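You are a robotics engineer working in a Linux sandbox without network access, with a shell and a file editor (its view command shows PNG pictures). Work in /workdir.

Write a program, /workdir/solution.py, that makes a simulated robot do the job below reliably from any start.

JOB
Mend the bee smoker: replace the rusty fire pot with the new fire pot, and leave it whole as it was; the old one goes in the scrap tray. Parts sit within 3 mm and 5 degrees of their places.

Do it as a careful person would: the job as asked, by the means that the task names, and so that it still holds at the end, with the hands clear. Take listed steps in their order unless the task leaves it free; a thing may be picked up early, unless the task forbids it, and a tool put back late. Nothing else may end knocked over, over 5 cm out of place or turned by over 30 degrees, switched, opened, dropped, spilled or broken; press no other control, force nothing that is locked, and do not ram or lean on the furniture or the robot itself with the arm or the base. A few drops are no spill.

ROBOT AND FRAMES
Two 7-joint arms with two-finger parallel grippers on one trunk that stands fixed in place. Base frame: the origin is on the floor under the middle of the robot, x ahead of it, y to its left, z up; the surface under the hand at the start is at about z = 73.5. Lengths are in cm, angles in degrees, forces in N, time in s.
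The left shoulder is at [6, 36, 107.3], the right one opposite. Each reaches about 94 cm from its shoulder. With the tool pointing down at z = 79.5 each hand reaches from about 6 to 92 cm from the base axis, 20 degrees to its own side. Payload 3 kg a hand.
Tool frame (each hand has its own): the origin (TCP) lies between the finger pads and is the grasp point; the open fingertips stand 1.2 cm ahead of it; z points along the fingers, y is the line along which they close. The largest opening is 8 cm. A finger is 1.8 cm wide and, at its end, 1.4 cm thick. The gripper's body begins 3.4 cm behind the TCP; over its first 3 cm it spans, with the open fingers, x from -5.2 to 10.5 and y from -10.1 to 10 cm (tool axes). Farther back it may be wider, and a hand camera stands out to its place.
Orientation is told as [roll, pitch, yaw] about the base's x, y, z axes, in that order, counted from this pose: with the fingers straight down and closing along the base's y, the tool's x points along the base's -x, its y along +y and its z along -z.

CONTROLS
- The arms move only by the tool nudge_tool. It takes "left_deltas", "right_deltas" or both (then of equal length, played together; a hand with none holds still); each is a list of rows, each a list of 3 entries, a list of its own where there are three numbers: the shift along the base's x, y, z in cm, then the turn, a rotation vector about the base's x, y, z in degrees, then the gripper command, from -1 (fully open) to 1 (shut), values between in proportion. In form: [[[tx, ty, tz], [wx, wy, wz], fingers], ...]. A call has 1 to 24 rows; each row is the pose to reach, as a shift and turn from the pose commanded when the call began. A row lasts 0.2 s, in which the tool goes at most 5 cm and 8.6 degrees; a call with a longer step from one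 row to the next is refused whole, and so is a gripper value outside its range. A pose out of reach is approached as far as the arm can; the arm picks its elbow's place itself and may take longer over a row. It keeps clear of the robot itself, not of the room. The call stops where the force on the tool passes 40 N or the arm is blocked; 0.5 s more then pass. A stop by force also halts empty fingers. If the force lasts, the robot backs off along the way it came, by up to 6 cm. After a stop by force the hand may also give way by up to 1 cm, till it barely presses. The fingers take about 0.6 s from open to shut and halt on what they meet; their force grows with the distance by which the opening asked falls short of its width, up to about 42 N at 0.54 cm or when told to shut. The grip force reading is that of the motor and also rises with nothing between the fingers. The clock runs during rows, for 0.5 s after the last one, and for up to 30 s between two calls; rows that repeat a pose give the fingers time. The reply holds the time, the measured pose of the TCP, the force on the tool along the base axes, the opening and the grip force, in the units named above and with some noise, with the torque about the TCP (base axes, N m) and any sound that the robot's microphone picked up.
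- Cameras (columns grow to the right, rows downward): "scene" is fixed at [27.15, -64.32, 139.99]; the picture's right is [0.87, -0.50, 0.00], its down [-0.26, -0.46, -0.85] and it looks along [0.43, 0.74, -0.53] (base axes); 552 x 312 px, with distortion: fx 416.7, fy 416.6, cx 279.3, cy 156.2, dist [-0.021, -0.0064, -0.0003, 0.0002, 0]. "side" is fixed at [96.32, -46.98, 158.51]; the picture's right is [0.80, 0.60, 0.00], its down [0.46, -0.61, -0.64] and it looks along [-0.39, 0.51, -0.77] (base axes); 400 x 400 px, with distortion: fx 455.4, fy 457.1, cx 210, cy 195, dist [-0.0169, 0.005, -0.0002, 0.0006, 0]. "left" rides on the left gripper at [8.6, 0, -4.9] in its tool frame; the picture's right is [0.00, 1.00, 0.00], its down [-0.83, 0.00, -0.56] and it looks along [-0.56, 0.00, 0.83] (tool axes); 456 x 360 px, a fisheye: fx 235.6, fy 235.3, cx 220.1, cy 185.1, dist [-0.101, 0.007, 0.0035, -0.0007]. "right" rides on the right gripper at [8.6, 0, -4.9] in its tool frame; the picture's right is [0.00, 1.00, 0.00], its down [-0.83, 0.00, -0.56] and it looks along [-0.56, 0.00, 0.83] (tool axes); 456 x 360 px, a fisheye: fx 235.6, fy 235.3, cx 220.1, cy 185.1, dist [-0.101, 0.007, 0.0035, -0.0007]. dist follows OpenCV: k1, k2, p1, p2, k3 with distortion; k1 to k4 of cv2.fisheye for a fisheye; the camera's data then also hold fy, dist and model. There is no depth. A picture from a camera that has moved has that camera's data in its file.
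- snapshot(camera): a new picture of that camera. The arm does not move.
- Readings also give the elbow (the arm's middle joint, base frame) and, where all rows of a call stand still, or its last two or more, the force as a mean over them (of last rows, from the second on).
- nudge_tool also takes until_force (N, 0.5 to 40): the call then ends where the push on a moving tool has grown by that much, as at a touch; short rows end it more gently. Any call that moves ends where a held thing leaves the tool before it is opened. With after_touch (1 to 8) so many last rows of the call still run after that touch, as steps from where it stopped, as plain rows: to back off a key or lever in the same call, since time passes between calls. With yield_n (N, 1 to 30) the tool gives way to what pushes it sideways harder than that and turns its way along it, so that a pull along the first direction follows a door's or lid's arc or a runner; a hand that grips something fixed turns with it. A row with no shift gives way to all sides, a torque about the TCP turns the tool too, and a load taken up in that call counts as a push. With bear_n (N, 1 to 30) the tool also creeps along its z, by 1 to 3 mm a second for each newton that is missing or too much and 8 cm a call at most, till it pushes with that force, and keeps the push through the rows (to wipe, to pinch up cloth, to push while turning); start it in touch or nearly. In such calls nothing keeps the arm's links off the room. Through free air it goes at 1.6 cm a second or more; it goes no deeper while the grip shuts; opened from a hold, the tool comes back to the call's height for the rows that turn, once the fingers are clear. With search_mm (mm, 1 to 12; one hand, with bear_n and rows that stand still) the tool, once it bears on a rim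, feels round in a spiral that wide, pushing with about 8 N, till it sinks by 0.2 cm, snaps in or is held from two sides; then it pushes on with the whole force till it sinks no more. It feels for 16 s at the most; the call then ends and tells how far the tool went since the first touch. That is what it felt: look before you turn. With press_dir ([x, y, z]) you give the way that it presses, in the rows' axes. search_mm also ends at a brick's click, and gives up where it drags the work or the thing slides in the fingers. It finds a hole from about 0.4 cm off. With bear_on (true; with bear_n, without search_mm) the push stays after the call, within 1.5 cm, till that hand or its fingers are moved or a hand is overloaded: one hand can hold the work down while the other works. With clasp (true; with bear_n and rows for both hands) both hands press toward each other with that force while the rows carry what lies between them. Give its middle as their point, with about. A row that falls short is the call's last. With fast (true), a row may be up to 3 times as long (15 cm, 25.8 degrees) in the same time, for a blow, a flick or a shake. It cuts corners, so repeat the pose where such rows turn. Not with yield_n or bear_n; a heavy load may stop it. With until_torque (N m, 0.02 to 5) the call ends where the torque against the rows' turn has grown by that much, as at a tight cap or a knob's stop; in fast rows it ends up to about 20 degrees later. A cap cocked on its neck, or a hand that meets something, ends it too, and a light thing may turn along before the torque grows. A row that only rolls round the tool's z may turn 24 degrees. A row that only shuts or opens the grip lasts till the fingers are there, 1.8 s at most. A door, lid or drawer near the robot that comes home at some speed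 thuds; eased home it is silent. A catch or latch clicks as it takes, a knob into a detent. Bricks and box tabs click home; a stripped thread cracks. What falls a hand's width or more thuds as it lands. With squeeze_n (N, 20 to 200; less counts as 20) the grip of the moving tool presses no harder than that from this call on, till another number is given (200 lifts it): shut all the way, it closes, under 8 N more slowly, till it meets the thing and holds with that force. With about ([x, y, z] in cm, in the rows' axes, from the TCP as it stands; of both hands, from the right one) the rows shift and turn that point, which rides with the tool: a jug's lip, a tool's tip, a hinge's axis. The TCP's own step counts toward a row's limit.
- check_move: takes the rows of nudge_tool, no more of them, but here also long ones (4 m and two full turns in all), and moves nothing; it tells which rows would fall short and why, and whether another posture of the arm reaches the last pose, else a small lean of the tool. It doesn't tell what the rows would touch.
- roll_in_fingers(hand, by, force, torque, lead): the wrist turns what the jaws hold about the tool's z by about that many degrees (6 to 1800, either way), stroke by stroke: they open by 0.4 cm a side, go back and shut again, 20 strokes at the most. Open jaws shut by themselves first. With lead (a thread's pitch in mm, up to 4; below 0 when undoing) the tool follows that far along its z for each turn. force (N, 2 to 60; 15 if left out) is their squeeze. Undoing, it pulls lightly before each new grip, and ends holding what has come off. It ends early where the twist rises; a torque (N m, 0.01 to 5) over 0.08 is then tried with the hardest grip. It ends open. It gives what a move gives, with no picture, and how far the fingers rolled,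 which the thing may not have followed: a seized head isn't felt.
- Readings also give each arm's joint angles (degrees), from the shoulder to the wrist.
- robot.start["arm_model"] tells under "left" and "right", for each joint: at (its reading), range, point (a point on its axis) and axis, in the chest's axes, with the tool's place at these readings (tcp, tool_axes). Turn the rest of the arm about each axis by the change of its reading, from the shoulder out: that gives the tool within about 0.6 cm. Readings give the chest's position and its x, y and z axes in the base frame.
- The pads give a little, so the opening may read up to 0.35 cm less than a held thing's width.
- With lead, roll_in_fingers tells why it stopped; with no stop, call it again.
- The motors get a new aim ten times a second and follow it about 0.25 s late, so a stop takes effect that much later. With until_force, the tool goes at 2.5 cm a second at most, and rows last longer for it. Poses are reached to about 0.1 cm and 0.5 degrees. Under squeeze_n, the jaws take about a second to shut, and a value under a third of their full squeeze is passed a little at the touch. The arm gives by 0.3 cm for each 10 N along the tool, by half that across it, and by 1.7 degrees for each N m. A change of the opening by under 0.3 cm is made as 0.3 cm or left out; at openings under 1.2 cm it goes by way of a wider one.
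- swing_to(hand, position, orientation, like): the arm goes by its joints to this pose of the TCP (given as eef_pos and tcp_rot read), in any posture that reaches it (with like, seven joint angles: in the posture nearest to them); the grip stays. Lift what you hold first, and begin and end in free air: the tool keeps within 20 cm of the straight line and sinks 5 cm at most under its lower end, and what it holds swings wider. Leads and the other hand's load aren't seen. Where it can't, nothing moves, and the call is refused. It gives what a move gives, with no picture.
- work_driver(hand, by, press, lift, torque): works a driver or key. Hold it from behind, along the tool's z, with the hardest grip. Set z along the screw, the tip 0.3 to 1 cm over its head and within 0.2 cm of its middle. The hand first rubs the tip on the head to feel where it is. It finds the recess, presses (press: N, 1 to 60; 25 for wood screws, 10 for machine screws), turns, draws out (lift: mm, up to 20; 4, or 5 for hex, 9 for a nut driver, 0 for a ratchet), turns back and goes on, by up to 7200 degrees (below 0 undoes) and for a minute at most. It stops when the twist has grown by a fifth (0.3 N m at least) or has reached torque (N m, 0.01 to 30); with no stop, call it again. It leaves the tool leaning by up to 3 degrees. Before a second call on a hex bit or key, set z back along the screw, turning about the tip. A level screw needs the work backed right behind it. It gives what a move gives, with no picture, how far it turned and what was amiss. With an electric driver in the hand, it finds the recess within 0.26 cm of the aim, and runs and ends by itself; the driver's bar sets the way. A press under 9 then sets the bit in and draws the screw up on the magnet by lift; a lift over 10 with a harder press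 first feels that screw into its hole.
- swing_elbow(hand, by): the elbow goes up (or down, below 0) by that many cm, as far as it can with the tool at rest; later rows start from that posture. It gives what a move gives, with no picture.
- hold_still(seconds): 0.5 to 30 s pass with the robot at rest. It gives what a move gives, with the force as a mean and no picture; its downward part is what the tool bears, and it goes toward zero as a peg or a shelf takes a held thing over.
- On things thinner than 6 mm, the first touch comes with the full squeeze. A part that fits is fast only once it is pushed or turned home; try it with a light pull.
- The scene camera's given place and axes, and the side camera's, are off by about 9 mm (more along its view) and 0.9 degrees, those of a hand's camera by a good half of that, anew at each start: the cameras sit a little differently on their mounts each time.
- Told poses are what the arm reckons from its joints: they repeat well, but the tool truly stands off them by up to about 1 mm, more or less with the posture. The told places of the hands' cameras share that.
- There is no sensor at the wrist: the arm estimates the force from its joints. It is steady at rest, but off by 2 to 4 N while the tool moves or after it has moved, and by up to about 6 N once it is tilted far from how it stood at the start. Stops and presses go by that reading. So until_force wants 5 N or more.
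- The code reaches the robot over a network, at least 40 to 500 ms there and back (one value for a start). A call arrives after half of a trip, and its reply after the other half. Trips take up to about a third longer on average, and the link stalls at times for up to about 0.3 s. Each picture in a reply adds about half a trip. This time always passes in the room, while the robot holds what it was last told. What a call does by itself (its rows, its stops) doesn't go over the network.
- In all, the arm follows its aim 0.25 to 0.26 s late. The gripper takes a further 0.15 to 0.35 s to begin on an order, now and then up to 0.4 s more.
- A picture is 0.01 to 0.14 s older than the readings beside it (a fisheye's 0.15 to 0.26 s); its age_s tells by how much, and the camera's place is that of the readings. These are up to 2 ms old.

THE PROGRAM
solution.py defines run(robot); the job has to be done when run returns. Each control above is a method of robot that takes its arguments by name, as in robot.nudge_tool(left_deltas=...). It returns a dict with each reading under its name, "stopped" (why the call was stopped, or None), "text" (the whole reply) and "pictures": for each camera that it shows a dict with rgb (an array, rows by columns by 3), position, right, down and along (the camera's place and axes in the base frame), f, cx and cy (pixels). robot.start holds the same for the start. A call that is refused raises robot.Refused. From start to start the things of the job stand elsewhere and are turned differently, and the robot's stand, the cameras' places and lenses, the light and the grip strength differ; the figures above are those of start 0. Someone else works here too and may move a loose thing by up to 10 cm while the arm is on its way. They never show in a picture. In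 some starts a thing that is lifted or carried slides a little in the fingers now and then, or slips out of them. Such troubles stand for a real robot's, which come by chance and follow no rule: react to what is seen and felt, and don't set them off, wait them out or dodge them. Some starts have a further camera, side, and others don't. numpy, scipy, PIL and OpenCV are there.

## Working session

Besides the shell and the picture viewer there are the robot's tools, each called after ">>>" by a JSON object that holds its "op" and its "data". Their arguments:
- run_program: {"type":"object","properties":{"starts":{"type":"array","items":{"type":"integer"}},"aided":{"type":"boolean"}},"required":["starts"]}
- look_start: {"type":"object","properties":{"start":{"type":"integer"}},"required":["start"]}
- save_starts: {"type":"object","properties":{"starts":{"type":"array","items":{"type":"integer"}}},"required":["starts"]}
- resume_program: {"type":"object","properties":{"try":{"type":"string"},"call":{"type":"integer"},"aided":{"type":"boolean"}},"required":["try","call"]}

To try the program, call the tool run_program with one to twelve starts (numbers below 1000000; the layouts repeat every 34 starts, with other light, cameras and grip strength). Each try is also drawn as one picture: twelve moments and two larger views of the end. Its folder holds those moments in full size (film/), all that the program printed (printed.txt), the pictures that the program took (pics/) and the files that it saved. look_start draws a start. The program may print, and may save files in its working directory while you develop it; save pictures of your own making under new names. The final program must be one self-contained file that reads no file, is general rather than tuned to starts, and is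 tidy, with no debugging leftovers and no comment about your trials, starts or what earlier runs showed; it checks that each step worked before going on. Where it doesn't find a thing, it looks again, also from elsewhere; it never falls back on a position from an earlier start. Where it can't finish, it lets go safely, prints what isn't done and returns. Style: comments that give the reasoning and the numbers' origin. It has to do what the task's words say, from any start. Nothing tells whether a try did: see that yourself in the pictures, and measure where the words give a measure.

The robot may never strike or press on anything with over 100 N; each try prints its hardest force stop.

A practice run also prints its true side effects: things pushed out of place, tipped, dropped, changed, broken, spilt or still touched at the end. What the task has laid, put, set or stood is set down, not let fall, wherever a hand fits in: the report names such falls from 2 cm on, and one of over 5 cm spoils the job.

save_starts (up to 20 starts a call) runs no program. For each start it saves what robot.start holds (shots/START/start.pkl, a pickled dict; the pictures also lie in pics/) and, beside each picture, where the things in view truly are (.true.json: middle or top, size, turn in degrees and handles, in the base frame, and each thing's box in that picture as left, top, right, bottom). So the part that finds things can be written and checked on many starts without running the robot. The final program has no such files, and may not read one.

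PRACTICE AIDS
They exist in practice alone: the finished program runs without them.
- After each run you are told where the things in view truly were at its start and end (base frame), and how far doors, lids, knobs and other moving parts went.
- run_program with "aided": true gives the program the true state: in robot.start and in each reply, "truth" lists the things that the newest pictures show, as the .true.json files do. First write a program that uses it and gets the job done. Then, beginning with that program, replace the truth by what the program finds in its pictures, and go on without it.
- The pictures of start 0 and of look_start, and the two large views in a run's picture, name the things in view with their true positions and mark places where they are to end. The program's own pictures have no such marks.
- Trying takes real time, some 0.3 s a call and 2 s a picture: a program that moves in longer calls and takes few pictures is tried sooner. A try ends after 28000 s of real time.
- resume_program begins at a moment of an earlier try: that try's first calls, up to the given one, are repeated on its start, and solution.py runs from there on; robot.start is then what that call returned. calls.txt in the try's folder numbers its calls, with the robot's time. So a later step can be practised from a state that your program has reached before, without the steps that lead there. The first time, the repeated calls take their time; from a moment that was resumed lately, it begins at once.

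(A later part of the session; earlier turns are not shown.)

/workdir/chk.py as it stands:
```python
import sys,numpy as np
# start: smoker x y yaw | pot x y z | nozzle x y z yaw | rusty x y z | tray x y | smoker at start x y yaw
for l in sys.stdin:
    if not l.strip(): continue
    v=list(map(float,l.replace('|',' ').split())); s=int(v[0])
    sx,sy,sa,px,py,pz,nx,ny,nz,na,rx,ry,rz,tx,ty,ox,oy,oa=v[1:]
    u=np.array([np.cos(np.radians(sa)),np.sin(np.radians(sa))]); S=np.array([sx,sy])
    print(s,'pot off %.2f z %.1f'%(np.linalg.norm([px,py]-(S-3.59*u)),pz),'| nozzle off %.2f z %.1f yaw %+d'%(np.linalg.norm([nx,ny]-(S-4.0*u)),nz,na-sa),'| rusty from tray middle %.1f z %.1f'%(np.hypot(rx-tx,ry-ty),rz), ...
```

>>> {"op": "run_program", "data": {"starts": [154,155,156,157,158,159,160,161,162,163,164,165]}}

```text
start 154: the program ran to its end; ended at 241 s after 111 calls; force stops 0; side effects: none; picture: runs/052_start154/film.png
truly, at the start (base frame, cm): bee smoker middle [60.7, -16.6, 79.9], turned -115.0 degrees; new fire pot middle [62.9, -35.4, 80.7], turned -135.0 degrees; smoker nozzle middle [62.4, -13.0, 91.0], turned -115.0 degrees; porch scrap top [68.3, 14.8, 73.9], turned -127.0 degrees; scrap tray middle [68.3, 14.8, 75.0], turned -127.0 degrees
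truly, at the end (base frame, cm): bee smoker middle [61.4, -16.2, 79.9], turned -115.0 degrees; new fire pot middle [63.0, -12.9, 81.2], turned -116.0 degrees; smoker nozzle middle [63.1, -12.5, 91.0], turned -115.0 degrees; rusty fire pot middle [68.3, 15.0, 81.2], turned -103.0 degrees; porch scrap top [68.3, 14.8, 73.9], turned -127.0 degrees; scrap tray middle [68.3, 14.8, 75.0], turned -127.0 degrees
Done: the rusty fire pot is in the scrap tray, the new one is in the can, and the nozzle is back on.

start 155: the program ran to its end; ended at 252 s after 117 calls; force stops 0; side effects: none; picture: runs/052_start155/film.png
truly, at the start (base frame, cm): bee smoker middle [69.6, -11.0, 79.9], turned -89.0 degrees; new fire pot middle [66.7, -32.9, 80.7], turned -101.0 degrees; smoker nozzle middle [69.5, -7.0, 91.0], turned -89.0 degrees; porch scrap top [75.4, 13.1, 73.9], turned -64.0 degrees; scrap tray middle [75.4, 13.1, 75.0], turned -64.0 degrees
truly, at the end (base frame, cm): bee smoker middle [69.5, -9.7, 79.9], turned -89.0 degrees; new fire pot middle [69.4, -6.0, 81.2], turned -74.0 degrees; smoker nozzle middle [69.4, -5.7, 91.0], turned -89.0 degrees; rusty fire pot middle [75.5, 13.0, 81.2], turned -79.0 degrees; porch scrap top [75.4, 13.1, 73.9], turned -64.0 degrees
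Done: the rusty fire pot is in the scrap tray, the new one is in the can, and the nozzle is back on.

start 156: the program ran to its end; ended at 258 s after 114 calls; force stops 0; side effects: none; picture: runs/052_start156/film.png
truly, at the start (base frame, cm): bee smoker middle [67.4, 6.9, 79.9], turned -76.0 degrees; new fire pot middle [52.7, -1.5, 80.7], turned -41.0 degrees; smoker nozzle middle [66.5, 10.9, 91.0], turned -76.0 degrees; porch scrap top [52.0, 29.2, 73.9], turned -74.0 degrees; scrap tray middle [52.0, 29.2, 75.0], turned -74.0 degrees
truly, at the end (base frame, cm): bee smoker middle [67.2, 8.2, 79.9], turned -76.0 degrees; new fire pot middle [66.5, 11.6, 81.2], turned -33.0 degrees; smoker nozzle middle [66.3, 12.1, 91.0], turned -76.0 degrees; rusty fire pot middle [52.0, 29.1, 81.2], turned -58.0 degrees; porch scrap top [52.0, 29.2, 73.9], turned -74.0 degrees; scrap tray middle [52.0, 29.2, 75.0], turned -74.0 degrees
Done: the rusty fire pot is in the scrap tray, the new one is in the can, and the nozzle is back on.

start 157: the program ran to its end; ended at 249 s after 114 calls; force stops 0; side effects: none; picture: runs/052_start157/film.png
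truly, at the start (base frame, cm): bee smoker middle [79.7, -9.0, 79.9], turned -59.0 degrees; new fire pot middle [83.4, -25.4, 80.7], turned -165.0 degrees; smoker nozzle middle [77.6, -5.6, 91.0], turned -59.0 degrees; porch scrap top [62.7, 13.9, 73.9], turned -126.0 degrees; scrap tray middle [62.7, 13.9, 75.0], turned -126.0 degrees
truly, at the end (base frame, cm): bee smoker middle [79.2, -8.1, 79.9], turned -59.0 degrees; new fire pot middle [77.4, -5.2, 81.2], turned -150.0 degrees; smoker nozzle middle [77.1, -4.6, 91.0], turned -59.0 degrees; rusty fire pot middle [62.7, 13.8, 81.2], turned -36.0 degrees; porch scrap top [62.7, 13.9, 73.9], turned -126.0 degrees; scrap tray middle [62.7, 13.9, 75.0], turned -126.0 degrees
Done: the rusty fire pot is in the scrap tray, the new one is in the can, and the nozzle is back on.

start 158: the program ran to its end; ended at 254 s after 120 calls; force stops 0; side effects: none; picture: runs/052_start158/film.png
truly, at the start (base frame, cm): bee smoker middle [66.9, 0.6, 79.9], turned -84.0 degrees; new fire pot middle [78.0, -20.0, 80.7], turned 150.0 degrees; smoker nozzle middle [66.5, 4.6, 91.0], turned -84.0 degrees; porch scrap top [78.7, 21.9, 73.9], turned -83.0 degrees; scrap tray middle [78.7, 21.9, 75.0], turned -83.0 degrees
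truly, at the end (base frame, cm): bee smoker middle [66.8, 1.1, 79.9], turned -84.0 degrees; new fire pot middle [66.4, 4.6, 81.2], turned 177.0 degrees; smoker nozzle middle [66.3, 5.1, 91.0], turned -84.0 degrees; rusty fire pot middle [78.6, 21.9, 81.2], turned -68.0 degrees; porch scrap top [78.7, 21.9, 73.9], turned -83.0 degrees
Trouble: the nozzle has been moved
Done: the rusty fire pot is in the scrap tray, the new one is in the can, and the nozzle is back on.

start 159: the program ran to its end; ended at 259 s after 117 calls; force stops 0; side effects: none; picture: runs/052_start159/film.png
truly, at the start (base frame, cm): bee smoker middle [75.1, -11.8, 79.9], turned -107.0 degrees; new fire pot middle [53.5, -16.5, 80.7], turned 62.0 degrees; smoker nozzle middle [76.3, -7.9, 91.0], turned -107.0 degrees; porch scrap top [67.4, 17.7, 73.9], turned -80.0 degrees; scrap tray middle [67.4, 17.7, 75.0], turned -80.0 degrees
truly, at the end (base frame, cm): bee smoker middle [75.2, -11.3, 79.9], turned -107.0 degrees; new fire pot middle [76.2, -7.9, 81.2], turned 70.0 degrees; smoker nozzle middle [76.4, -7.4, 91.0], turned -107.0 degrees; rusty fire pot middle [67.4, 17.7, 81.2], turned -81.0 degrees; porch scrap top [67.4, 17.7, 73.9], turned -80.0 degrees; scrap tray middle [67.4, 17.7, 75.0], turned -80.0 degrees
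Done: the rusty fire pot is in the scrap tray, the new one is in the can, and the nozzle is back on.

start 160: the program ran to its end; ended at 323 s after 139 calls; force stops 0; side effects: none; picture: runs/052_start160/film.png
truly, at the start (base frame, cm): bee smoker middle [51.1, -8.2, 79.9], turned -94.0 degrees; new fire pot middle [64.8, -4.1, 80.7], turned 31.0 degrees; smoker nozzle middle [51.4, -4.2, 91.0], turned -94.0 degrees; porch scrap top [58.0, 20.7, 73.9], turned 162.0 degrees; scrap tray middle [58.0, 20.7, 75.0], turned 162.0 degrees
truly, at the end (base frame, cm): bee smoker middle [51.4, -7.0, 79.9], turned -95.0 degrees; new fire pot middle [51.6, -3.6, 81.2], turned 23.0 degrees; smoker nozzle middle [51.8, -3.0, 91.0], turned -95.0 degrees; rusty fire pot middle [58.0, 20.6, 81.2], turned -78.0 degrees; porch scrap top [58.0, 20.7, 73.9], turned 162.0 degrees; scrap tray middle [58.0, 20.7, 75.0], turned 162.0 degrees
Done: the rusty fire pot is in the scrap tray, the new one is in the can, and the nozzle is back on.

start 161: the program ran to its end; ended at 279 s after 115 calls; force stops 0; side effects: none; picture: runs/052_start161/film.png
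truly, at the start (base frame, cm): bee smoker middle [80.3, -15.8, 79.9], turned -124.0 degrees; new fire pot middle [56.3, -33.8, 80.7], turned -157.0 degrees; smoker nozzle middle [82.5, -12.4, 91.0], turned -124.0 degrees; porch scrap top [59.0, 2.4, 73.9], turned -65.0 degrees; scrap tray middle [59.0, 2.4, 75.0], turned -65.0 degrees
truly, at the end (base frame, cm): bee smoker middle [81.2, -15.0, 79.9], turned -123.0 degrees; new fire pot middle [83.2, -11.9, 81.2], turned -147.0 degrees; smoker nozzle middle [83.4, -11.6, 91.0], turned -122.0 degrees; rusty fire pot middle [59.0, 2.2, 81.2], turned -110.0 degrees; porch scrap top [59.0, 2.4, 73.9], turned -65.0 degrees
Done: the rusty fire pot is in the scrap tray, the new one is in the can, and the nozzle is back on.

start 162: the program ran to its end; ended at 265 s after 121 calls; force stops 0; side effects: none; picture: runs/052_start162/film.png
truly, at the start (base frame, cm): bee smoker middle [80.6, -16.9, 79.9], turned -83.0 degrees; new fire pot middle [61.7, -33.4, 80.7], turned -114.0 degrees; smoker nozzle middle [80.1, -12.9, 91.0], turned -83.0 degrees; porch scrap top [59.4, 8.0, 73.9], turned -114.0 degrees; scrap tray middle [59.4, 8.0, 75.0], turned -114.0 degrees
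truly, at the end (base frame, cm): bee smoker middle [80.5, -16.5, 79.9], turned -82.0 degrees; new fire pot middle [80.1, -12.8, 81.2], turned -106.0 degrees; smoker nozzle middle [80.0, -12.4, 91.0], turned -82.0 degrees; rusty fire pot middle [59.6, 8.0, 81.2], turned -54.0 degrees; porch scrap top [59.4, 8.0, 73.9], turned -114.0 degrees
Trouble: the nozzle has been moved
Done: the rusty fire pot is in the scrap tray, the new one is in the can, and the nozzle is back on.

start 163: the program ran to its end; ended at 318 s after 140 calls; force stops 0; side effects: none; picture: runs/052_start163/film.png
truly, at the start (base frame, cm): bee smoker middle [61.4, 5.0, 79.9], turned -58.0 degrees; new fire pot middle [83.5, 8.7, 80.7], turned -90.0 degrees; smoker nozzle middle [59.2, 8.4, 91.0], turned -58.0 degrees; porch scrap top [69.9, 29.4, 73.9], turned -104.0 degrees; scrap tray middle [69.9, 29.4, 75.0], turned -104.0 degrees
truly, at the end (base frame, cm): bee smoker middle [61.1, 5.5, 79.9], turned -57.0 degrees; new fire pot middle [59.2, 8.4, 81.2], turned -99.0 degrees; smoker nozzle middle [59.0, 8.8, 91.0], turned -58.0 degrees; rusty fire pot middle [69.9, 29.5, 81.2], turned -31.0 degrees; porch scrap top [69.9, 29.4, 73.9], turned -104.0 degrees; scrap tray middle [69.9, 29.4, 75.0], turned -104.0 degrees
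Trouble: the nozzle slipped out of the fingers
Done: the rusty fire pot is in the scrap tray, the new one is in the can, and the nozzle is back on.

start 164: the program ran to its end; ended at 326 s after 134 calls; force stops 0; side effects: none; picture: runs/052_start164/film.png
truly, at the start (base frame, cm): bee smoker middle [60.3, 9.7, 79.9], turned -68.0 degrees; new fire pot middle [73.8, 0.0, 80.7], turned -19.0 degrees; smoker nozzle middle [58.8, 13.5, 91.0], turned -68.0 degrees; porch scrap top [74.4, 34.3, 73.9], turned -115.0 degrees; scrap tray middle [74.4, 34.3, 75.0], turned -115.0 degrees
truly, at the end (base frame, cm): bee smoker middle [60.1, 10.9, 79.9], turned -69.0 degrees; new fire pot middle [58.9, 14.4, 81.2], turned -18.0 degrees; smoker nozzle middle [58.7, 14.7, 91.0], turned -69.0 degrees; rusty fire pot middle [74.3, 34.3, 81.2], turned -48.0 degrees; porch scrap top [74.4, 34.3, 73.9], turned -115.0 degrees; scrap tray middle [74.4, 34.3, 75.0], turned -115.0 degrees
Trouble: the rusty fire pot slipped out of the fingers
Done: the rusty fire pot is in the scrap tray, the new one is in the can, and the nozzle is back on.

start 165: the program ran to its end; ended at 337 s after 167 calls; force stops 0; side effects: none; picture: runs/052_start165/film.png
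truly, at the start (base frame, cm): bee smoker middle [50.1, -12.3, 79.9], turned -45.0 degrees; new fire pot middle [71.4, -15.3, 80.7], turned -24.0 degrees; smoker nozzle middle [47.2, -9.4, 91.0], turned -45.0 degrees; porch scrap top [65.2, 11.2, 73.9], turned -66.0 degrees; scrap tray middle [65.2, 11.2, 75.0], turned -66.0 degrees; smoker leaflet middle [90.3, 5.8, 86.8], turned -84.0 degrees
truly, at the end (base frame, cm): bee smoker middle [49.6, -11.9, 79.9], turned -43.0 degrees; new fire pot middle [47.0, -9.6, 81.2], turned -15.0 degrees; smoker nozzle middle [46.7, -9.1, 91.0], turned -43.0 degrees; rusty fire pot middle [65.2, 11.0, 81.2], turned -37.0 degrees; porch scrap top [65.2, 11.2, 73.9], turned -66.0 degrees
Trouble: the rusty fire pot slipped out of the fingers
Done: the rusty fire pot is in the scrap tray, the new one is in the can, and the nozzle is back on.
```

```bash
cd /workdir && md5sum solution.py old/final_v3.py && python chk.py <<'E'
154 61.4 -16.2 -115|63.0 -12.9 81.2|63.1 -12.5 91.0 -115|68.3 15.0 81.2|68.3 14.8|60.7 -16.6 -115
155 69.5 -9.7 -89|69.4 -6.0 81.2|69.4 -5.7 91.0 -89|75.5 13.0 81.2|75.4 13.1|69.6 -11.0 -89
156 67.2 8.2 -76|66.5 11.6 81.2|66.3 12.1 91.0 -76|52.0 29.1 81.2|52.0 29.2|67.4 6.9 -76
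157 79.2 -8.1 -59|77.4 -5.2 81.2|77.1 -4.6 91.0 -59|62.7 13.8 81.2|62.7 13.9|79.7 -9.0 -59
158 66.8 1.1 -84|66.4 4.6 81.2|66.3 5.1 91.0 -84|78.6 21.9 81.2|78.7 21.9|66.9 0.6 -84
159 75.2 -11.3 -107|76.2 -7.9 81.2|76.4 -7.4 91.0 -107|67.4 17.7 81.2|67.4 17.7|75.1 -11.8 -107
160 51.4 -7.0 -95|51.6 -3.6 81.2|51.8 -3.0 91.0 -95|58.0 20.6 81.2|58.0 20.7|51.1 -8.2 -94
161 81.2 -15.0 -123|83.2 -11.9 81.2|83.4 -11.6 91.0 -122|59.0 2.2 81.2|59.0 2.4|80.3 -15.8 -124
162 80.5 -16.5 -82|80.1 -12.8 81.2|80.0 -12.4 91.0 -82|59.6 8.0 81.2|59.4 8.0|80.6 -16.9 -83
163 61.1 5.5 -57|59.2 8.4 81.2|59.0 8.8 91.0 -58|69.9 29.5 81.2|69.9 29.4|61.4 5.0 -58
164 60.1 10.9 -69|58.9 14.4 81.2|58.7 14.7 91.0 -69|74.3 34.3 81.2|74.4 34.3|60.3 9.7 -68
165 49.6 -11.9 -43|47.0 -9.6 81.2|46.7 -9.1 91.0 -43|65.2 11.0 81.2|65.2 11.2|50.1 -12.3 -45
E
for s in 154 160 163 164 165; do echo == $s; cat runs/052_start$s/printed.txt; done; ls runs/052_start163 runs/052_start163/film
```

```text
95c3b88e8af6863cdbfbcee5bad4b8b0  solution.py
95c3b88e8af6863cdbfbcee5bad4b8b0  old/final_v3.py
154 pot off 0.09 z 81.2 | nozzle off 0.08 z 91.0 yaw +0 | rusty from tray middle 0.2 z 81.2 | smoker moved 0.8 cm +0 deg
155 pot off 0.12 z 81.2 | nozzle off 0.03 z 91.0 yaw +0 | rusty from tray middle 0.1 z 81.2 | smoker moved 1.3 cm +0 deg
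156 pot off 0.19 z 81.2 | nozzle off 0.07 z 91.0 yaw +0 | rusty from tray middle 0.1 z 81.2 | smoker moved 1.3 cm +0 deg
157 pot off 0.18 z 81.2 | nozzle off 0.08 z 91.0 yaw +0 | rusty from tray middle 0.1 z 81.2 | smoker moved 1.0 cm +0 deg
158 pot off 0.07 z 81.2 | nozzle off 0.08 z 91.0 yaw +0 | rusty from tray middle 0.1 z 81.2 | smoker moved 0.5 cm +0 deg
159 pot off 0.06 z 81.2 | nozzle off 0.08 z 91.0 yaw +0 | rusty from tray middle 0.0 z 81.2 | smoker moved 0.5 cm +0 deg
160 pot off 0.21 z 81.2 | nozzle off 0.05 z 91.0 yaw +0 | rusty from tray middle 0.1 z 81.2 | smoker moved 1.2 cm -1 deg
161 pot off 0.10 z 81.2 | nozzle off 0.05 z 91.0 yaw +1 | rusty from tray middle 0.2 z 81.2 | smoker moved 1.2 cm +1 deg
162 pot off 0.18 z 81.2 | nozzle off 0.15 z 91.0 yaw +0 | rusty from tray middle 0.2 z 81.2 | smoker moved 0.4 cm +1 deg
163 pot off 0.12 z 81.2 | nozzle off 0.10 z 91.0 yaw -1 | rusty from tray middle 0.1 z 81.2 | smoker moved 0.6 cm +1 deg
164 pot off 0.17 z 81.2 | nozzle off 0.07 z 91.0 yaw +0 | rusty from tray middle 0.1 z 81.2 | smoker moved 1.2 cm -1 deg
165 pot off 0.15 z 81.2 | nozzle off 0.08 z 91.0 yaw +0 | rusty from tray middle 0.2 z 81.2 | smoker moved 0.6 cm +2 deg
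== 154
Done: the rusty fire pot is in the scrap tray, the new one is in the can, and the nozzle is back on.
== 160
Done: the rusty fire pot is in the scrap tray, the new one is in the can, and the nozzle is back on.
== 163
Trouble: the nozzle slipped out of the fingers
Done: the rusty fire pot is in the scrap tray, the new one is in the can, and the nozzle is back on.
== 164
Trouble: the rusty fire pot slipped out of the fingers
Done: the rusty fire pot is in the scrap tray, the new one is in the can, and the nozzle is back on.
== 165
Trouble: the rusty fire pot slipped out of the fingers
Done: the rusty fire pot is in the scrap tray, the new one is in the can, and the nozzle is back on.
runs/052_start163:
calls.txt
film
film.png
pics
printed.txt
solution.py

runs/052_start163/film:
00_0s.png
01_23s.png
02_48s.png
03_74s.png
04_94s.png
05_115s.png
06_138s.png
07_168s.png
08_200s.png
09_236s.png
10_276s.png
11_318s.png
```

View /workdir/runs/052_start163/film.png

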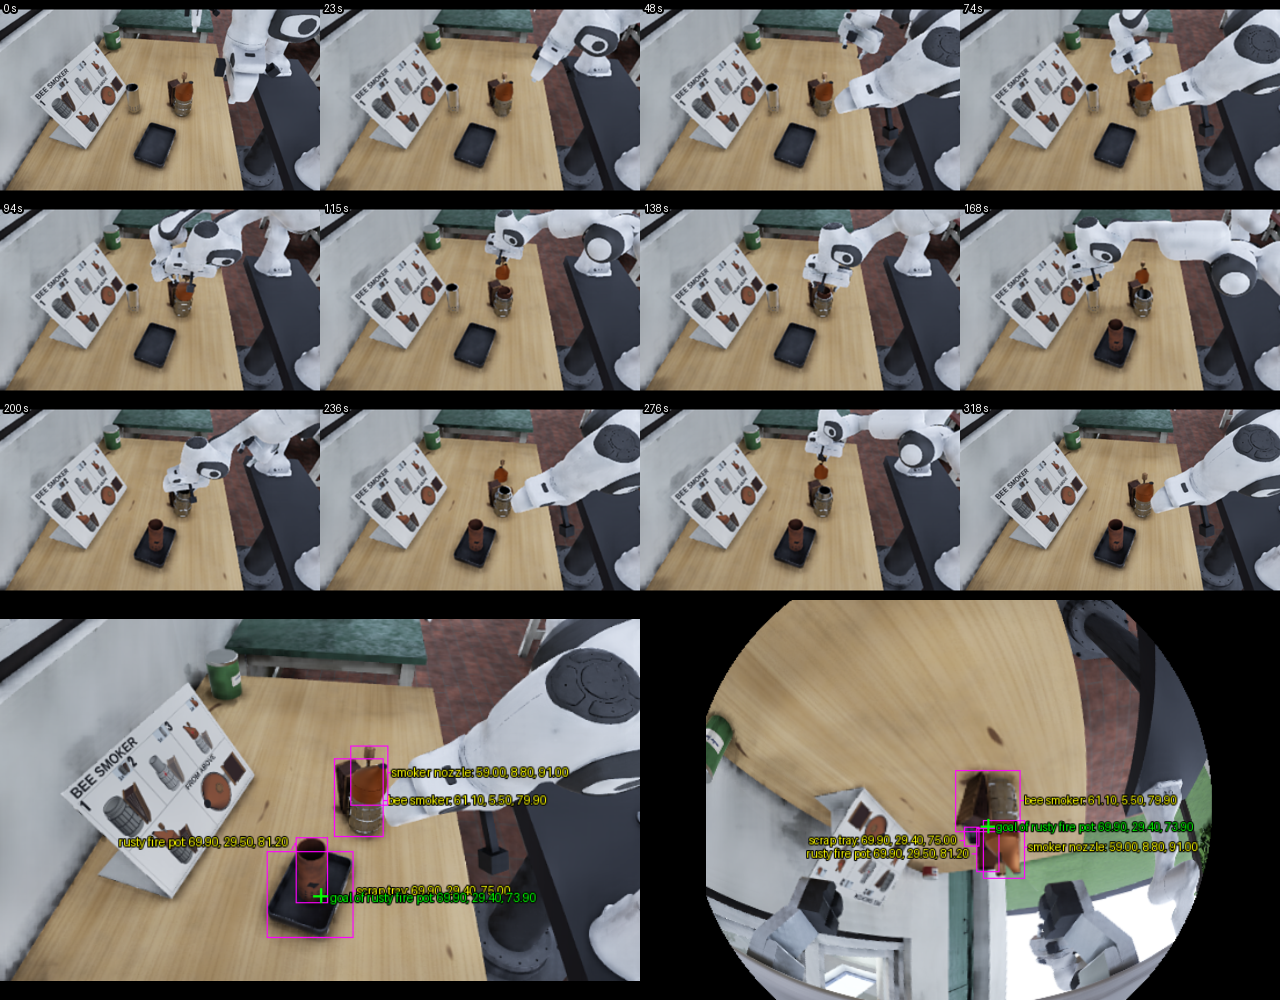

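View /workdir/runs/052_start165/film.png

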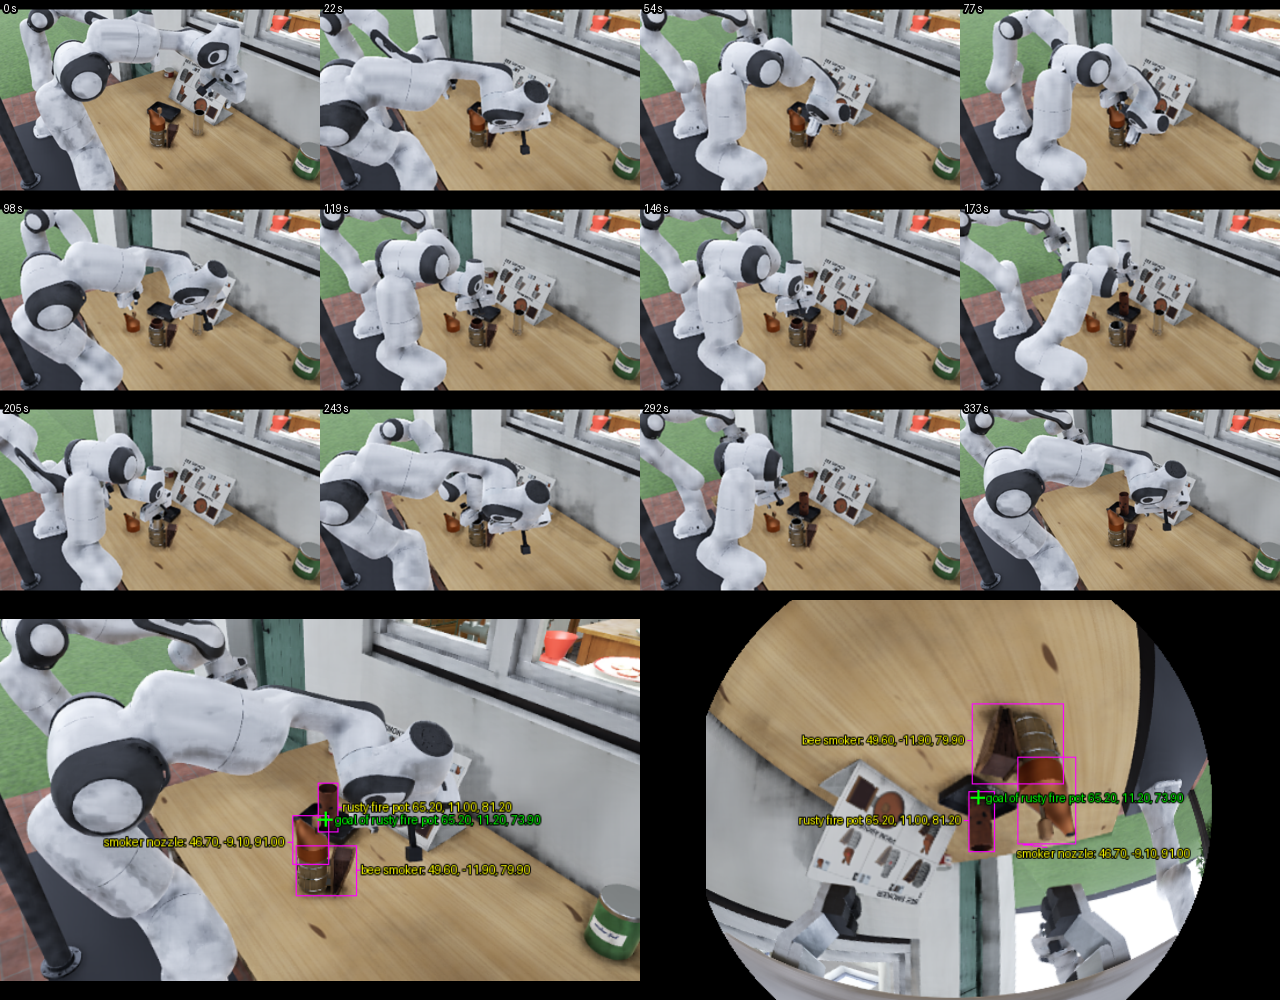

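>>> {"op": "run_program", "data": {"starts": [166,167,168,169,170,171,172,173,174,175,176]}}

```text
start 166: the program ran to its end; ended at 271 s after 119 calls; force stops 0; side effects: none; picture: runs/053_start166/film.png
truly, at the start (base frame, cm): bee smoker middle [76.5, -8.7, 79.9], turned -66.0 degrees; new fire pot middle [75.2, -30.9, 80.7], turned 135.0 degrees; smoker nozzle middle [74.9, -5.1, 91.0], turned -66.0 degrees; porch scrap top [58.6, -1.9, 73.9], turned -80.0 degrees; scrap tray middle [58.6, -1.9, 75.0], turned -80.0 degrees
truly, at the end (base frame, cm): bee smoker middle [76.2, -7.7, 79.9], turned -66.0 degrees; new fire pot middle [74.8, -4.5, 81.2], turned 164.0 degrees; smoker nozzle middle [74.5, -4.0, 91.0], turned -64.0 degrees; rusty fire pot middle [58.6, -2.0, 81.2], turned -50.0 degrees; porch scrap top [58.6, -1.9, 73.9], turned -80.0 degrees
Done: the rusty fire pot is in the scrap tray, the new one is in the can, and the nozzle is back on.

start 167: the program ran to its end; ended at 393 s after 180 calls; force stops 0; side effects: none; picture: runs/053_start167/film.png
truly, at the start (base frame, cm): bee smoker middle [75.6, -14.8, 79.9], turned -48.0 degrees; new fire pot middle [96.9, -31.7, 80.7], turned 80.0 degrees; smoker nozzle middle [72.9, -11.8, 91.0], turned -48.0 degrees; porch scrap top [78.7, 15.4, 73.9], turned -99.0 degrees; scrap tray middle [78.7, 15.4, 75.0], turned -99.0 degrees
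truly, at the end (base frame, cm): bee smoker middle [75.2, -14.5, 79.9], turned -45.0 degrees; new fire pot middle [72.6, -11.9, 81.2], turned 71.0 degrees; smoker nozzle middle [72.4, -11.6, 91.0], turned -45.0 degrees; rusty fire pot middle [78.6, 15.5, 81.2], turned -36.0 degrees; porch scrap top [78.7, 15.4, 73.9], turned -99.0 degrees
Trouble: the rusty fire pot slipped out of the fingers
Trouble: the rusty fire pot slipped out of the fingers
Trouble: the nozzle slipped out of the fingers
Trouble: the nozzle has been moved
Done: the rusty fire pot is in the scrap tray, the new one is in the can, and the nozzle is back on.

start 168: the program ran to its end; ended at 265 s after 121 calls; force stops 0; side effects: none; picture: runs/053_start168/film.png
truly, at the start (base frame, cm): bee smoker middle [82.1, -17.7, 79.9], turned -111.0 degrees; new fire pot middle [58.7, -12.1, 80.7], turned 96.0 degrees; smoker nozzle middle [83.5, -14.0, 91.0], turned -111.0 degrees; porch scrap top [78.3, 4.6, 73.9], turned 48.0 degrees; scrap tray middle [78.3, 4.6, 75.0], turned 48.0 degrees
truly, at the end (base frame, cm): bee smoker middle [82.4, -17.0, 79.9], turned -113.0 degrees; new fire pot middle [83.8, -13.8, 81.2], turned 93.0 degrees; smoker nozzle middle [84.0, -13.3, 91.0], turned -113.0 degrees; rusty fire pot middle [78.4, 4.5, 81.2], turned -102.0 degrees; porch scrap top [78.3, 4.6, 73.9], turned 48.0 degrees
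Done: the rusty fire pot is in the scrap tray, the new one is in the can, and the nozzle is back on.

start 169: the program ran to its end; ended at 276 s after 110 calls; force stops 0; side effects: none; picture: runs/053_start169/film.png
truly, at the start (base frame, cm): bee smoker middle [75.1, -2.7, 79.9], turned -160.0 degrees; new fire pot middle [70.7, -22.2, 80.7], turned -52.0 degrees; smoker nozzle middle [78.9, -1.3, 91.0], turned -160.0 degrees; porch scrap top [62.5, 20.1, 73.9], turned -111.0 degrees; scrap tray middle [62.5, 20.1, 75.0], turned -111.0 degrees
truly, at the end (base frame, cm): bee smoker middle [75.4, -2.4, 79.9], turned -161.0 degrees; new fire pot middle [79.0, -1.2, 81.2], turned -52.0 degrees; smoker nozzle middle [79.3, -1.1, 91.0], turned -161.0 degrees; rusty fire pot middle [62.5, 20.1, 81.2], turned -156.0 degrees; porch scrap top [62.5, 20.1, 73.9], turned -111.0 degrees; scrap tray middle [62.5, 20.1, 75.0], turned -111.0 degrees
Done: the rusty fire pot is in the scrap tray, the new one is in the can, and the nozzle is back on.

start 170: the program ran to its end; ended at 342 s after 155 calls; force stops 0; side effects: none; picture: runs/053_start170/film.png
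truly, at the start (base frame, cm): bee smoker middle [73.9, -18.1, 79.9], turned -97.0 degrees; new fire pot middle [63.5, -19.2, 80.7], turned -79.0 degrees; smoker nozzle middle [74.4, -14.1, 91.0], turned -97.0 degrees; porch scrap top [66.8, 19.1, 73.9], turned -102.0 degrees; scrap tray middle [66.8, 19.1, 75.0], turned -102.0 degrees; smoker leaflet middle [95.4, -0.9, 86.8], turned -84.0 degrees
truly, at the end (base frame, cm): bee smoker middle [74.0, -17.3, 79.9], turned -97.0 degrees; new fire pot middle [74.5, -13.6, 81.2], turned -67.0 degrees; smoker nozzle middle [74.5, -13.3, 91.0], turned -97.0 degrees; rusty fire pot middle [66.8, 19.1, 81.2], turned -72.0 degrees; porch scrap top [66.8, 19.1, 73.9], turned -102.0 degrees; scrap tray middle [66.8, 19.1, 75.0], turned -102.0 degrees
Trouble: the new fire pot slipped out of the fingers
Trouble: the nozzle slipped out of the fingers
Done: the rusty fire pot is in the scrap tray, the new one is in the can, and the nozzle is back on.

start 171: the program ran to its end; ended at 253 s after 115 calls; force stops 0; side effects: none; picture: runs/053_start171/film.png
truly, at the start (base frame, cm): bee smoker middle [70.0, -17.3, 79.9], turned -163.0 degrees; new fire pot middle [67.5, -35.0, 80.7], turned 96.0 degrees; smoker nozzle middle [73.9, -16.1, 91.0], turned -163.0 degrees; porch scrap top [86.7, 12.0, 73.9], turned -127.0 degrees
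truly, at the end (base frame, cm): bee smoker middle [70.6, -17.2, 79.9], turned -163.0 degrees; new fire pot middle [73.9, -16.2, 81.2], turned 112.0 degrees; smoker nozzle middle [74.4, -16.0, 91.0], turned -163.0 degrees; rusty fire pot middle [86.6, 12.1, 81.2], turned -138.0 degrees; porch scrap top [86.7, 12.0, 73.9], turned -127.0 degrees
Done: the rusty fire pot is in the scrap tray, the new one is in the can, and the nozzle is back on.

start 172: the program ran to its end; ended at 267 s after 116 calls; force stops 0; side effects: none; picture: runs/053_start172/film.png
truly, at the start (base frame, cm): bee smoker middle [74.3, -12.8, 79.9], turned -70.0 degrees; new fire pot middle [58.8, -28.9, 80.7], turned 64.0 degrees; smoker nozzle middle [72.9, -9.0, 91.0], turned -70.0 degrees; porch scrap top [55.2, -2.2, 73.9], turned -77.0 degrees
truly, at the end (base frame, cm): bee smoker middle [73.8, -12.0, 79.9], turned -70.0 degrees; new fire pot middle [72.5, -8.7, 81.2], turned 69.0 degrees; smoker nozzle middle [72.4, -8.2, 91.0], turned -70.0 degrees; rusty fire pot middle [55.2, -2.3, 81.2], turned -63.0 degrees; porch scrap top [55.2, -2.2, 73.9], turned -77.0 degrees
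Trouble: the nozzle slipped out of the fingers
Done: the rusty fire pot is in the scrap tray, the new one is in the can, and the nozzle is back on.

start 173: the program ran to its end; ended at 333 s after 155 calls; force stops 0; side effects: none; picture: runs/053_start173/film.png
truly, at the start (base frame, cm): bee smoker middle [73.5, -18.7, 79.9], turned -160.0 degrees; new fire pot middle [75.1, -38.4, 80.7], turned -151.0 degrees; smoker nozzle middle [77.3, -17.4, 91.0], turned -160.0 degrees; porch scrap top [62.7, 6.0, 73.9], turned -65.0 degrees; scrap tray middle [62.7, 6.0, 75.0], turned -65.0 degrees
truly, at the end (base frame, cm): bee smoker middle [74.3, -18.6, 79.9], turned -159.0 degrees; new fire pot middle [77.7, -17.4, 81.2], turned -142.0 degrees; smoker nozzle middle [78.1, -17.1, 91.0], turned -159.0 degrees; rusty fire pot middle [62.7, 5.9, 81.2], turned -147.0 degrees; porch scrap top [62.7, 6.0, 73.9], turned -65.0 degrees
Trouble: the rusty fire pot slipped out of the fingers
Trouble: the rusty fire pot slipped out of the fingers
Done: the rusty fire pot is in the scrap tray, the new one is in the can, and the nozzle is back on.

start 174: the program ran to its end; ended at 275 s after 131 calls; force stops 0; side effects: none; picture: runs/053_start174/film.png
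truly, at the start (base frame, cm): bee smoker middle [74.7, -0.5, 79.9], turned -147.0 degrees; new fire pot middle [48.6, 2.7, 80.7], turned 48.0 degrees; smoker nozzle middle [78.1, 1.7, 91.0], turned -147.0 degrees; porch scrap top [53.7, 23.6, 73.9], turned -120.0 degrees; scrap tray middle [53.7, 23.6, 75.0], turned -120.0 degrees
truly, at the end (base frame, cm): bee smoker middle [74.9, 0.0, 79.9], turned -147.0 degrees; new fire pot middle [77.8, 2.0, 81.2], turned 18.0 degrees; smoker nozzle middle [78.3, 2.2, 91.0], turned -146.0 degrees; rusty fire pot middle [53.6, 23.5, 81.2], turned -124.0 degrees; porch scrap top [53.7, 23.6, 73.9], turned -120.0 degrees; scrap tray middle [53.7, 23.6, 75.0], turned -120.0 degrees
Trouble: the new fire pot slipped out of the fingers
Done: the rusty fire pot is in the scrap tray, the new one is in the can, and the nozzle is back on.

start 175: the program ran to its end; ended at 273 s after 115 calls; force stops 0; side effects: none; picture: runs/053_start175/film.png
truly, at the start (base frame, cm): bee smoker middle [69.9, -18.9, 79.9], turned -111.0 degrees; new fire pot middle [84.6, -33.3, 80.7], turned -51.0 degrees; smoker nozzle middle [71.4, -15.1, 91.0], turned -111.0 degrees; porch scrap top [68.6, 9.6, 73.9], turned -67.0 degrees; scrap tray middle [68.6, 9.6, 75.0], turned -67.0 degrees
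truly, at the end (base frame, cm): bee smoker middle [70.3, -18.4, 79.9], turned -111.0 degrees; new fire pot middle [71.7, -15.0, 81.2], turned -39.0 degrees; smoker nozzle middle [71.8, -14.5, 91.0], turned -111.0 degrees; rusty fire pot middle [68.6, 9.6, 81.2], turned -96.0 degrees; porch scrap top [68.6, 9.6, 73.9], turned -67.0 degrees
Done: the rusty fire pot is in the scrap tray, the new one is in the can, and the nozzle is back on.

start 176: the program ran to its end; ended at 258 s after 119 calls; force stops 0; side effects: none; picture: runs/053_start176/film.png
truly, at the start (base frame, cm): bee smoker middle [68.8, -11.8, 79.9], turned -87.0 degrees; new fire pot middle [86.3, -2.2, 80.7], turned -43.0 degrees; smoker nozzle middle [68.5, -7.8, 91.0], turned -87.0 degrees; porch scrap top [76.6, 18.7, 73.9], turned -104.0 degrees; scrap tray middle [76.6, 18.7, 75.0], turned -104.0 degrees
truly, at the end (base frame, cm): bee smoker middle [68.8, -10.8, 79.9], turned -87.0 degrees; new fire pot middle [68.7, -7.2, 81.2], turned -34.0 degrees; smoker nozzle middle [68.6, -6.8, 91.0], turned -87.0 degrees; rusty fire pot middle [76.6, 18.6, 81.2], turned -74.0 degrees; porch scrap top [76.6, 18.7, 73.9], turned -104.0 degrees
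Done: the rusty fire pot is in the scrap tray, the new one is in the can, and the nozzle is back on.
```

>>> {"op": "run_program", "data": {"starts": [177,178,179,180,181,182,183,184,185,186,187]}}

```text
start 177: the program ran to its end; ended at 318 s after 153 calls; force stops 0; side effects: none; picture: runs/054_start177/film.png
truly, at the start (base frame, cm): bee smoker middle [70.7, -15.4, 79.9], turned -120.0 degrees; new fire pot middle [68.4, -31.2, 80.7], turned -93.0 degrees; smoker nozzle middle [72.7, -11.9, 91.0], turned -120.0 degrees; porch scrap top [78.5, 3.8, 73.9], turned 16.0 degrees; scrap tray middle [78.5, 3.8, 75.0], turned 16.0 degrees
truly, at the end (base frame, cm): bee smoker middle [71.4, -15.3, 79.9], turned -119.0 degrees; new fire pot middle [73.2, -12.1, 81.2], turned -81.0 degrees; smoker nozzle middle [73.3, -11.8, 91.0], turned -119.0 degrees; rusty fire pot middle [78.5, 3.7, 81.2], turned -108.0 degrees; porch scrap top [78.5, 3.8, 73.9], turned 16.0 degrees
Trouble: the nozzle slipped out of the fingers
Trouble: the rusty fire pot slipped out of the fingers
Done: the rusty fire pot is in the scrap tray, the new one is in the can, and the nozzle is back on.

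start 178: the program ran to its end; ended at 254 s after 115 calls; force stops 0; side effects: none; picture: runs/054_start178/film.png
truly, at the start (base frame, cm): bee smoker middle [79.6, -4.7, 79.9], turned -72.0 degrees; new fire pot middle [63.5, -23.0, 80.7], turned -141.0 degrees; smoker nozzle middle [78.4, -0.9, 91.0], turned -72.0 degrees; porch scrap top [71.3, 20.7, 73.9], turned -106.0 degrees; scrap tray middle [71.3, 20.7, 75.0], turned -106.0 degrees
truly, at the end (base frame, cm): bee smoker middle [79.6, -4.3, 79.9], turned -73.0 degrees; new fire pot middle [78.6, -0.9, 81.2], turned -125.0 degrees; smoker nozzle middle [78.4, -0.5, 91.0], turned -73.0 degrees; rusty fire pot middle [71.3, 20.8, 81.2], turned -60.0 degrees; porch scrap top [71.3, 20.7, 73.9], turned -106.0 degrees; scrap tray middle [71.3, 20.7, 75.0], turned -106.0 degrees
Done: the rusty fire pot is in the scrap tray, the new one is in the can, and the nozzle is back on.

start 179: the program ran to its end; ended at 269 s after 108 calls; force stops 0; side effects: none; picture: runs/054_start179/film.png
truly, at the start (base frame, cm): bee smoker middle [69.2, -4.8, 79.9], turned -111.0 degrees; new fire pot middle [45.3, 2.7, 80.7], turned -54.0 degrees; smoker nozzle middle [70.6, -1.1, 91.0], turned -111.0 degrees; porch scrap top [53.7, 24.9, 73.9], turned -118.0 degrees; scrap tray middle [53.7, 24.9, 75.0], turned -118.0 degrees
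truly, at the end (base frame, cm): bee smoker middle [69.6, -4.0, 79.9], turned -111.0 degrees; new fire pot middle [70.8, -0.6, 81.2], turned -48.0 degrees; smoker nozzle middle [71.1, -0.2, 91.0], turned -111.0 degrees; rusty fire pot middle [53.6, 25.0, 81.2], turned -88.0 degrees; porch scrap top [53.7, 24.9, 73.9], turned -118.0 degrees; scrap tray middle [53.7, 24.9, 75.0], turned -118.0 degrees
Done: the rusty fire pot is in the scrap tray, the new one is in the can, and the nozzle is back on.

start 180: the program ran to its end; ended at 301 s after 128 calls; force stops 0; side effects: none; picture: runs/054_start180/film.png
truly, at the start (base frame, cm): bee smoker middle [72.8, -2.4, 79.9], turned -68.0 degrees; new fire pot middle [77.3, -23.3, 80.7], turned -106.0 degrees; smoker nozzle middle [71.3, 1.3, 91.0], turned -68.0 degrees; porch scrap top [65.0, 18.6, 73.9], turned -101.0 degrees; scrap tray middle [65.0, 18.6, 75.0], turned -101.0 degrees
truly, at the end (base frame, cm): bee smoker middle [72.8, -2.0, 79.9], turned -67.0 degrees; new fire pot middle [71.5, 1.3, 81.2], turned -93.0 degrees; smoker nozzle middle [71.2, 1.7, 91.0], turned -66.0 degrees; rusty fire pot middle [65.0, 18.7, 81.2], turned -58.0 degrees; porch scrap top [65.0, 18.6, 73.9], turned -101.0 degrees; scrap tray middle [65.0, 18.6, 75.0], turned -101.0 degrees
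Trouble: the rusty fire pot slipped out of the fingers
Done: the rusty fire pot is in the scrap tray, the new one is in the can, and the nozzle is back on.

start 181: the program ran to its end; ended at 231 s after 112 calls; force stops 0; side effects: none; picture: runs/054_start181/film.png
truly, at the start (base frame, cm): bee smoker middle [71.2, -2.3, 79.9], turned -39.0 degrees; new fire pot middle [55.4, -9.1, 80.7], turned 126.0 degrees; smoker nozzle middle [68.1, 0.2, 91.0], turned -39.0 degrees; porch scrap top [82.0, 26.3, 73.9], turned -54.0 degrees
truly, at the end (base frame, cm): bee smoker middle [71.1, -2.1, 79.9], turned -38.0 degrees; new fire pot middle [68.3, 0.0, 81.2], turned 137.0 degrees; smoker nozzle middle [67.9, 0.3, 91.0], turned -37.0 degrees; rusty fire pot middle [82.0, 26.2, 81.2], turned -9.0 degrees; porch scrap top [82.0, 26.3, 73.9], turned -54.0 degrees
Done: the rusty fire pot is in the scrap tray, the new one is in the can, and the nozzle is back on.

start 182: the program ran to its end; ended at 293 s after 132 calls; force stops 0; side effects: none; picture: runs/054_start182/film.png
truly, at the start (base frame, cm): bee smoker middle [66.5, -12.5, 79.9], turned -97.0 degrees; new fire pot middle [44.9, 5.3, 80.7], turned -113.0 degrees; smoker nozzle middle [66.9, -8.5, 91.0], turned -97.0 degrees; porch scrap top [63.7, 12.5, 73.9], turned 156.0 degrees; scrap tray middle [63.7, 12.5, 75.0], turned 156.0 degrees; smoker leaflet middle [96.5, 14.6, 86.8], turned -102.0 degrees
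truly, at the end (base frame, cm): bee smoker middle [66.5, -12.1, 79.9], turned -96.0 degrees; new fire pot middle [66.7, -8.6, 81.2], turned -120.0 degrees; smoker nozzle middle [66.9, -8.0, 91.0], turned -96.0 degrees; rusty fire pot middle [63.7, 12.5, 81.2], turned -85.0 degrees; porch scrap top [63.7, 12.5, 73.9], turned 156.0 degrees
Done: the rusty fire pot is in the scrap tray, the new one is in the can, and the nozzle is back on.

start 183: the program ran to its end; ended at 260 s after 112 calls; force stops 0; side effects: none; picture: runs/054_start183/film.png
truly, at the start (base frame, cm): bee smoker middle [74.9, -15.2, 79.9], turned -162.0 degrees; new fire pot middle [58.6, -24.2, 80.7], turned -57.0 degrees; smoker nozzle middle [78.7, -13.9, 91.0], turned -162.0 degrees; porch scrap top [71.7, 13.7, 73.9], turned -94.0 degrees; scrap tray middle [71.7, 13.7, 75.0], turned -94.0 degrees
truly, at the end (base frame, cm): bee smoker middle [75.5, -15.3, 79.9], turned -161.0 degrees; new fire pot middle [78.9, -14.1, 81.2], turned -59.0 degrees; smoker nozzle middle [79.3, -14.0, 91.0], turned -161.0 degrees; rusty fire pot middle [71.8, 13.5, 81.2], turned -129.0 degrees; porch scrap top [71.7, 13.7, 73.9], turned -94.0 degrees
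Done: the rusty fire pot is in the scrap tray, the new one is in the can, and the nozzle is back on.

start 184: the program ran to its end; ended at 266 s after 113 calls; force stops 0; side effects: none; picture: runs/054_start184/film.png
truly, at the start (base frame, cm): bee smoker middle [73.9, -3.6, 79.9], turned -63.0 degrees; new fire pot middle [73.7, -24.8, 80.7], turned -28.0 degrees; smoker nozzle middle [72.1, 0.0, 91.0], turned -63.0 degrees; porch scrap top [63.2, 22.7, 73.9], turned -55.0 degrees; scrap tray middle [63.2, 22.7, 75.0], turned -55.0 degrees
truly, at the end (base frame, cm): bee smoker middle [73.8, -3.3, 79.9], turned -63.0 degrees; new fire pot middle [72.1, -0.1, 81.2], turned -9.0 degrees; smoker nozzle middle [71.9, 0.3, 91.0], turned -63.0 degrees; rusty fire pot middle [63.1, 22.6, 81.2], turned -55.0 degrees; porch scrap top [63.2, 22.7, 73.9], turned -55.0 degrees; scrap tray middle [63.2, 22.7, 75.0], turned -55.0 degrees
Done: the rusty fire pot is in the scrap tray, the new one is in the can, and the nozzle is back on.

start 185: the program ran to its end; ended at 270 s after 121 calls; force stops 0; side effects: none; picture: runs/054_start185/film.png
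truly, at the start (base frame, cm): bee smoker middle [70.9, -9.0, 79.9], turned -89.0 degrees; new fire pot middle [77.6, -27.0, 80.7], turned 48.0 degrees; smoker nozzle middle [70.8, -4.9, 91.0], turned -89.0 degrees; porch scrap top [62.5, 12.0, 73.9], turned -109.0 degrees; scrap tray middle [62.5, 12.0, 75.0], turned -109.0 degrees
truly, at the end (base frame, cm): bee smoker middle [71.0, -8.5, 79.9], turned -90.0 degrees; new fire pot middle [71.0, -4.9, 81.2], turned 69.0 degrees; smoker nozzle middle [70.9, -4.5, 91.0], turned -90.0 degrees; rusty fire pot middle [62.4, 12.0, 81.2], turned -79.0 degrees; porch scrap top [62.5, 12.0, 73.9], turned -109.0 degrees
Done: the rusty fire pot is in the scrap tray, the new one is in the can, and the nozzle is back on.

start 186: the program ran to its end; ended at 271 s after 114 calls; force stops 0; side effects: none; picture: runs/054_start186/film.png
truly, at the start (base frame, cm): bee smoker middle [55.1, -1.4, 79.9], turned -135.0 degrees; new fire pot middle [71.7, 0.5, 80.7], turned 33.0 degrees; smoker nozzle middle [58.0, 1.5, 91.0], turned -135.0 degrees; porch scrap top [62.3, 20.7, 73.9], turned -54.0 degrees; scrap tray middle [62.3, 20.7, 75.0], turned -54.0 degrees
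truly, at the end (base frame, cm): bee smoker middle [55.6, -1.1, 79.9], turned -135.0 degrees; new fire pot middle [58.1, 1.4, 81.2], turned 18.0 degrees; smoker nozzle middle [58.5, 1.8, 91.0], turned -134.0 degrees; rusty fire pot middle [62.2, 20.7, 81.2], turned -114.0 degrees; porch scrap top [62.3, 20.7, 73.9], turned -54.0 degrees; scrap tray middle [62.3, 20.7, 75.0], turned -54.0 degrees
Done: the rusty fire pot is in the scrap tray, the new one is in the can, and the nozzle is back on.

start 187: the program ran to its end; ended at 220 s after 110 calls; force stops 0; side effects: none; picture: runs/054_start187/film.png
truly, at the start (base frame, cm): bee smoker middle [65.9, -4.0, 79.9], turned -115.0 degrees; new fire pot middle [51.4, -16.4, 80.7], turned -40.0 degrees; smoker nozzle middle [67.6, -0.3, 91.0], turned -115.0 degrees; porch scrap top [61.3, 23.9, 73.9], turned -90.0 degrees; scrap tray middle [61.3, 23.9, 75.0], turned -90.0 degrees
truly, at the end (base frame, cm): bee smoker middle [66.2, -3.7, 79.9], turned -116.0 degrees; new fire pot middle [67.8, -0.5, 81.2], turned -56.0 degrees; smoker nozzle middle [68.0, -0.1, 91.0], turned -116.0 degrees; rusty fire pot middle [61.3, 23.9, 81.2], turned -105.0 degrees; porch scrap top [61.3, 23.9, 73.9], turned -90.0 degrees; scrap tray middle [61.3, 23.9, 75.0], turned -90.0 degrees
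Done: the rusty fire pot is in the scrap tray, the new one is in the can, and the nozzle is back on.
```

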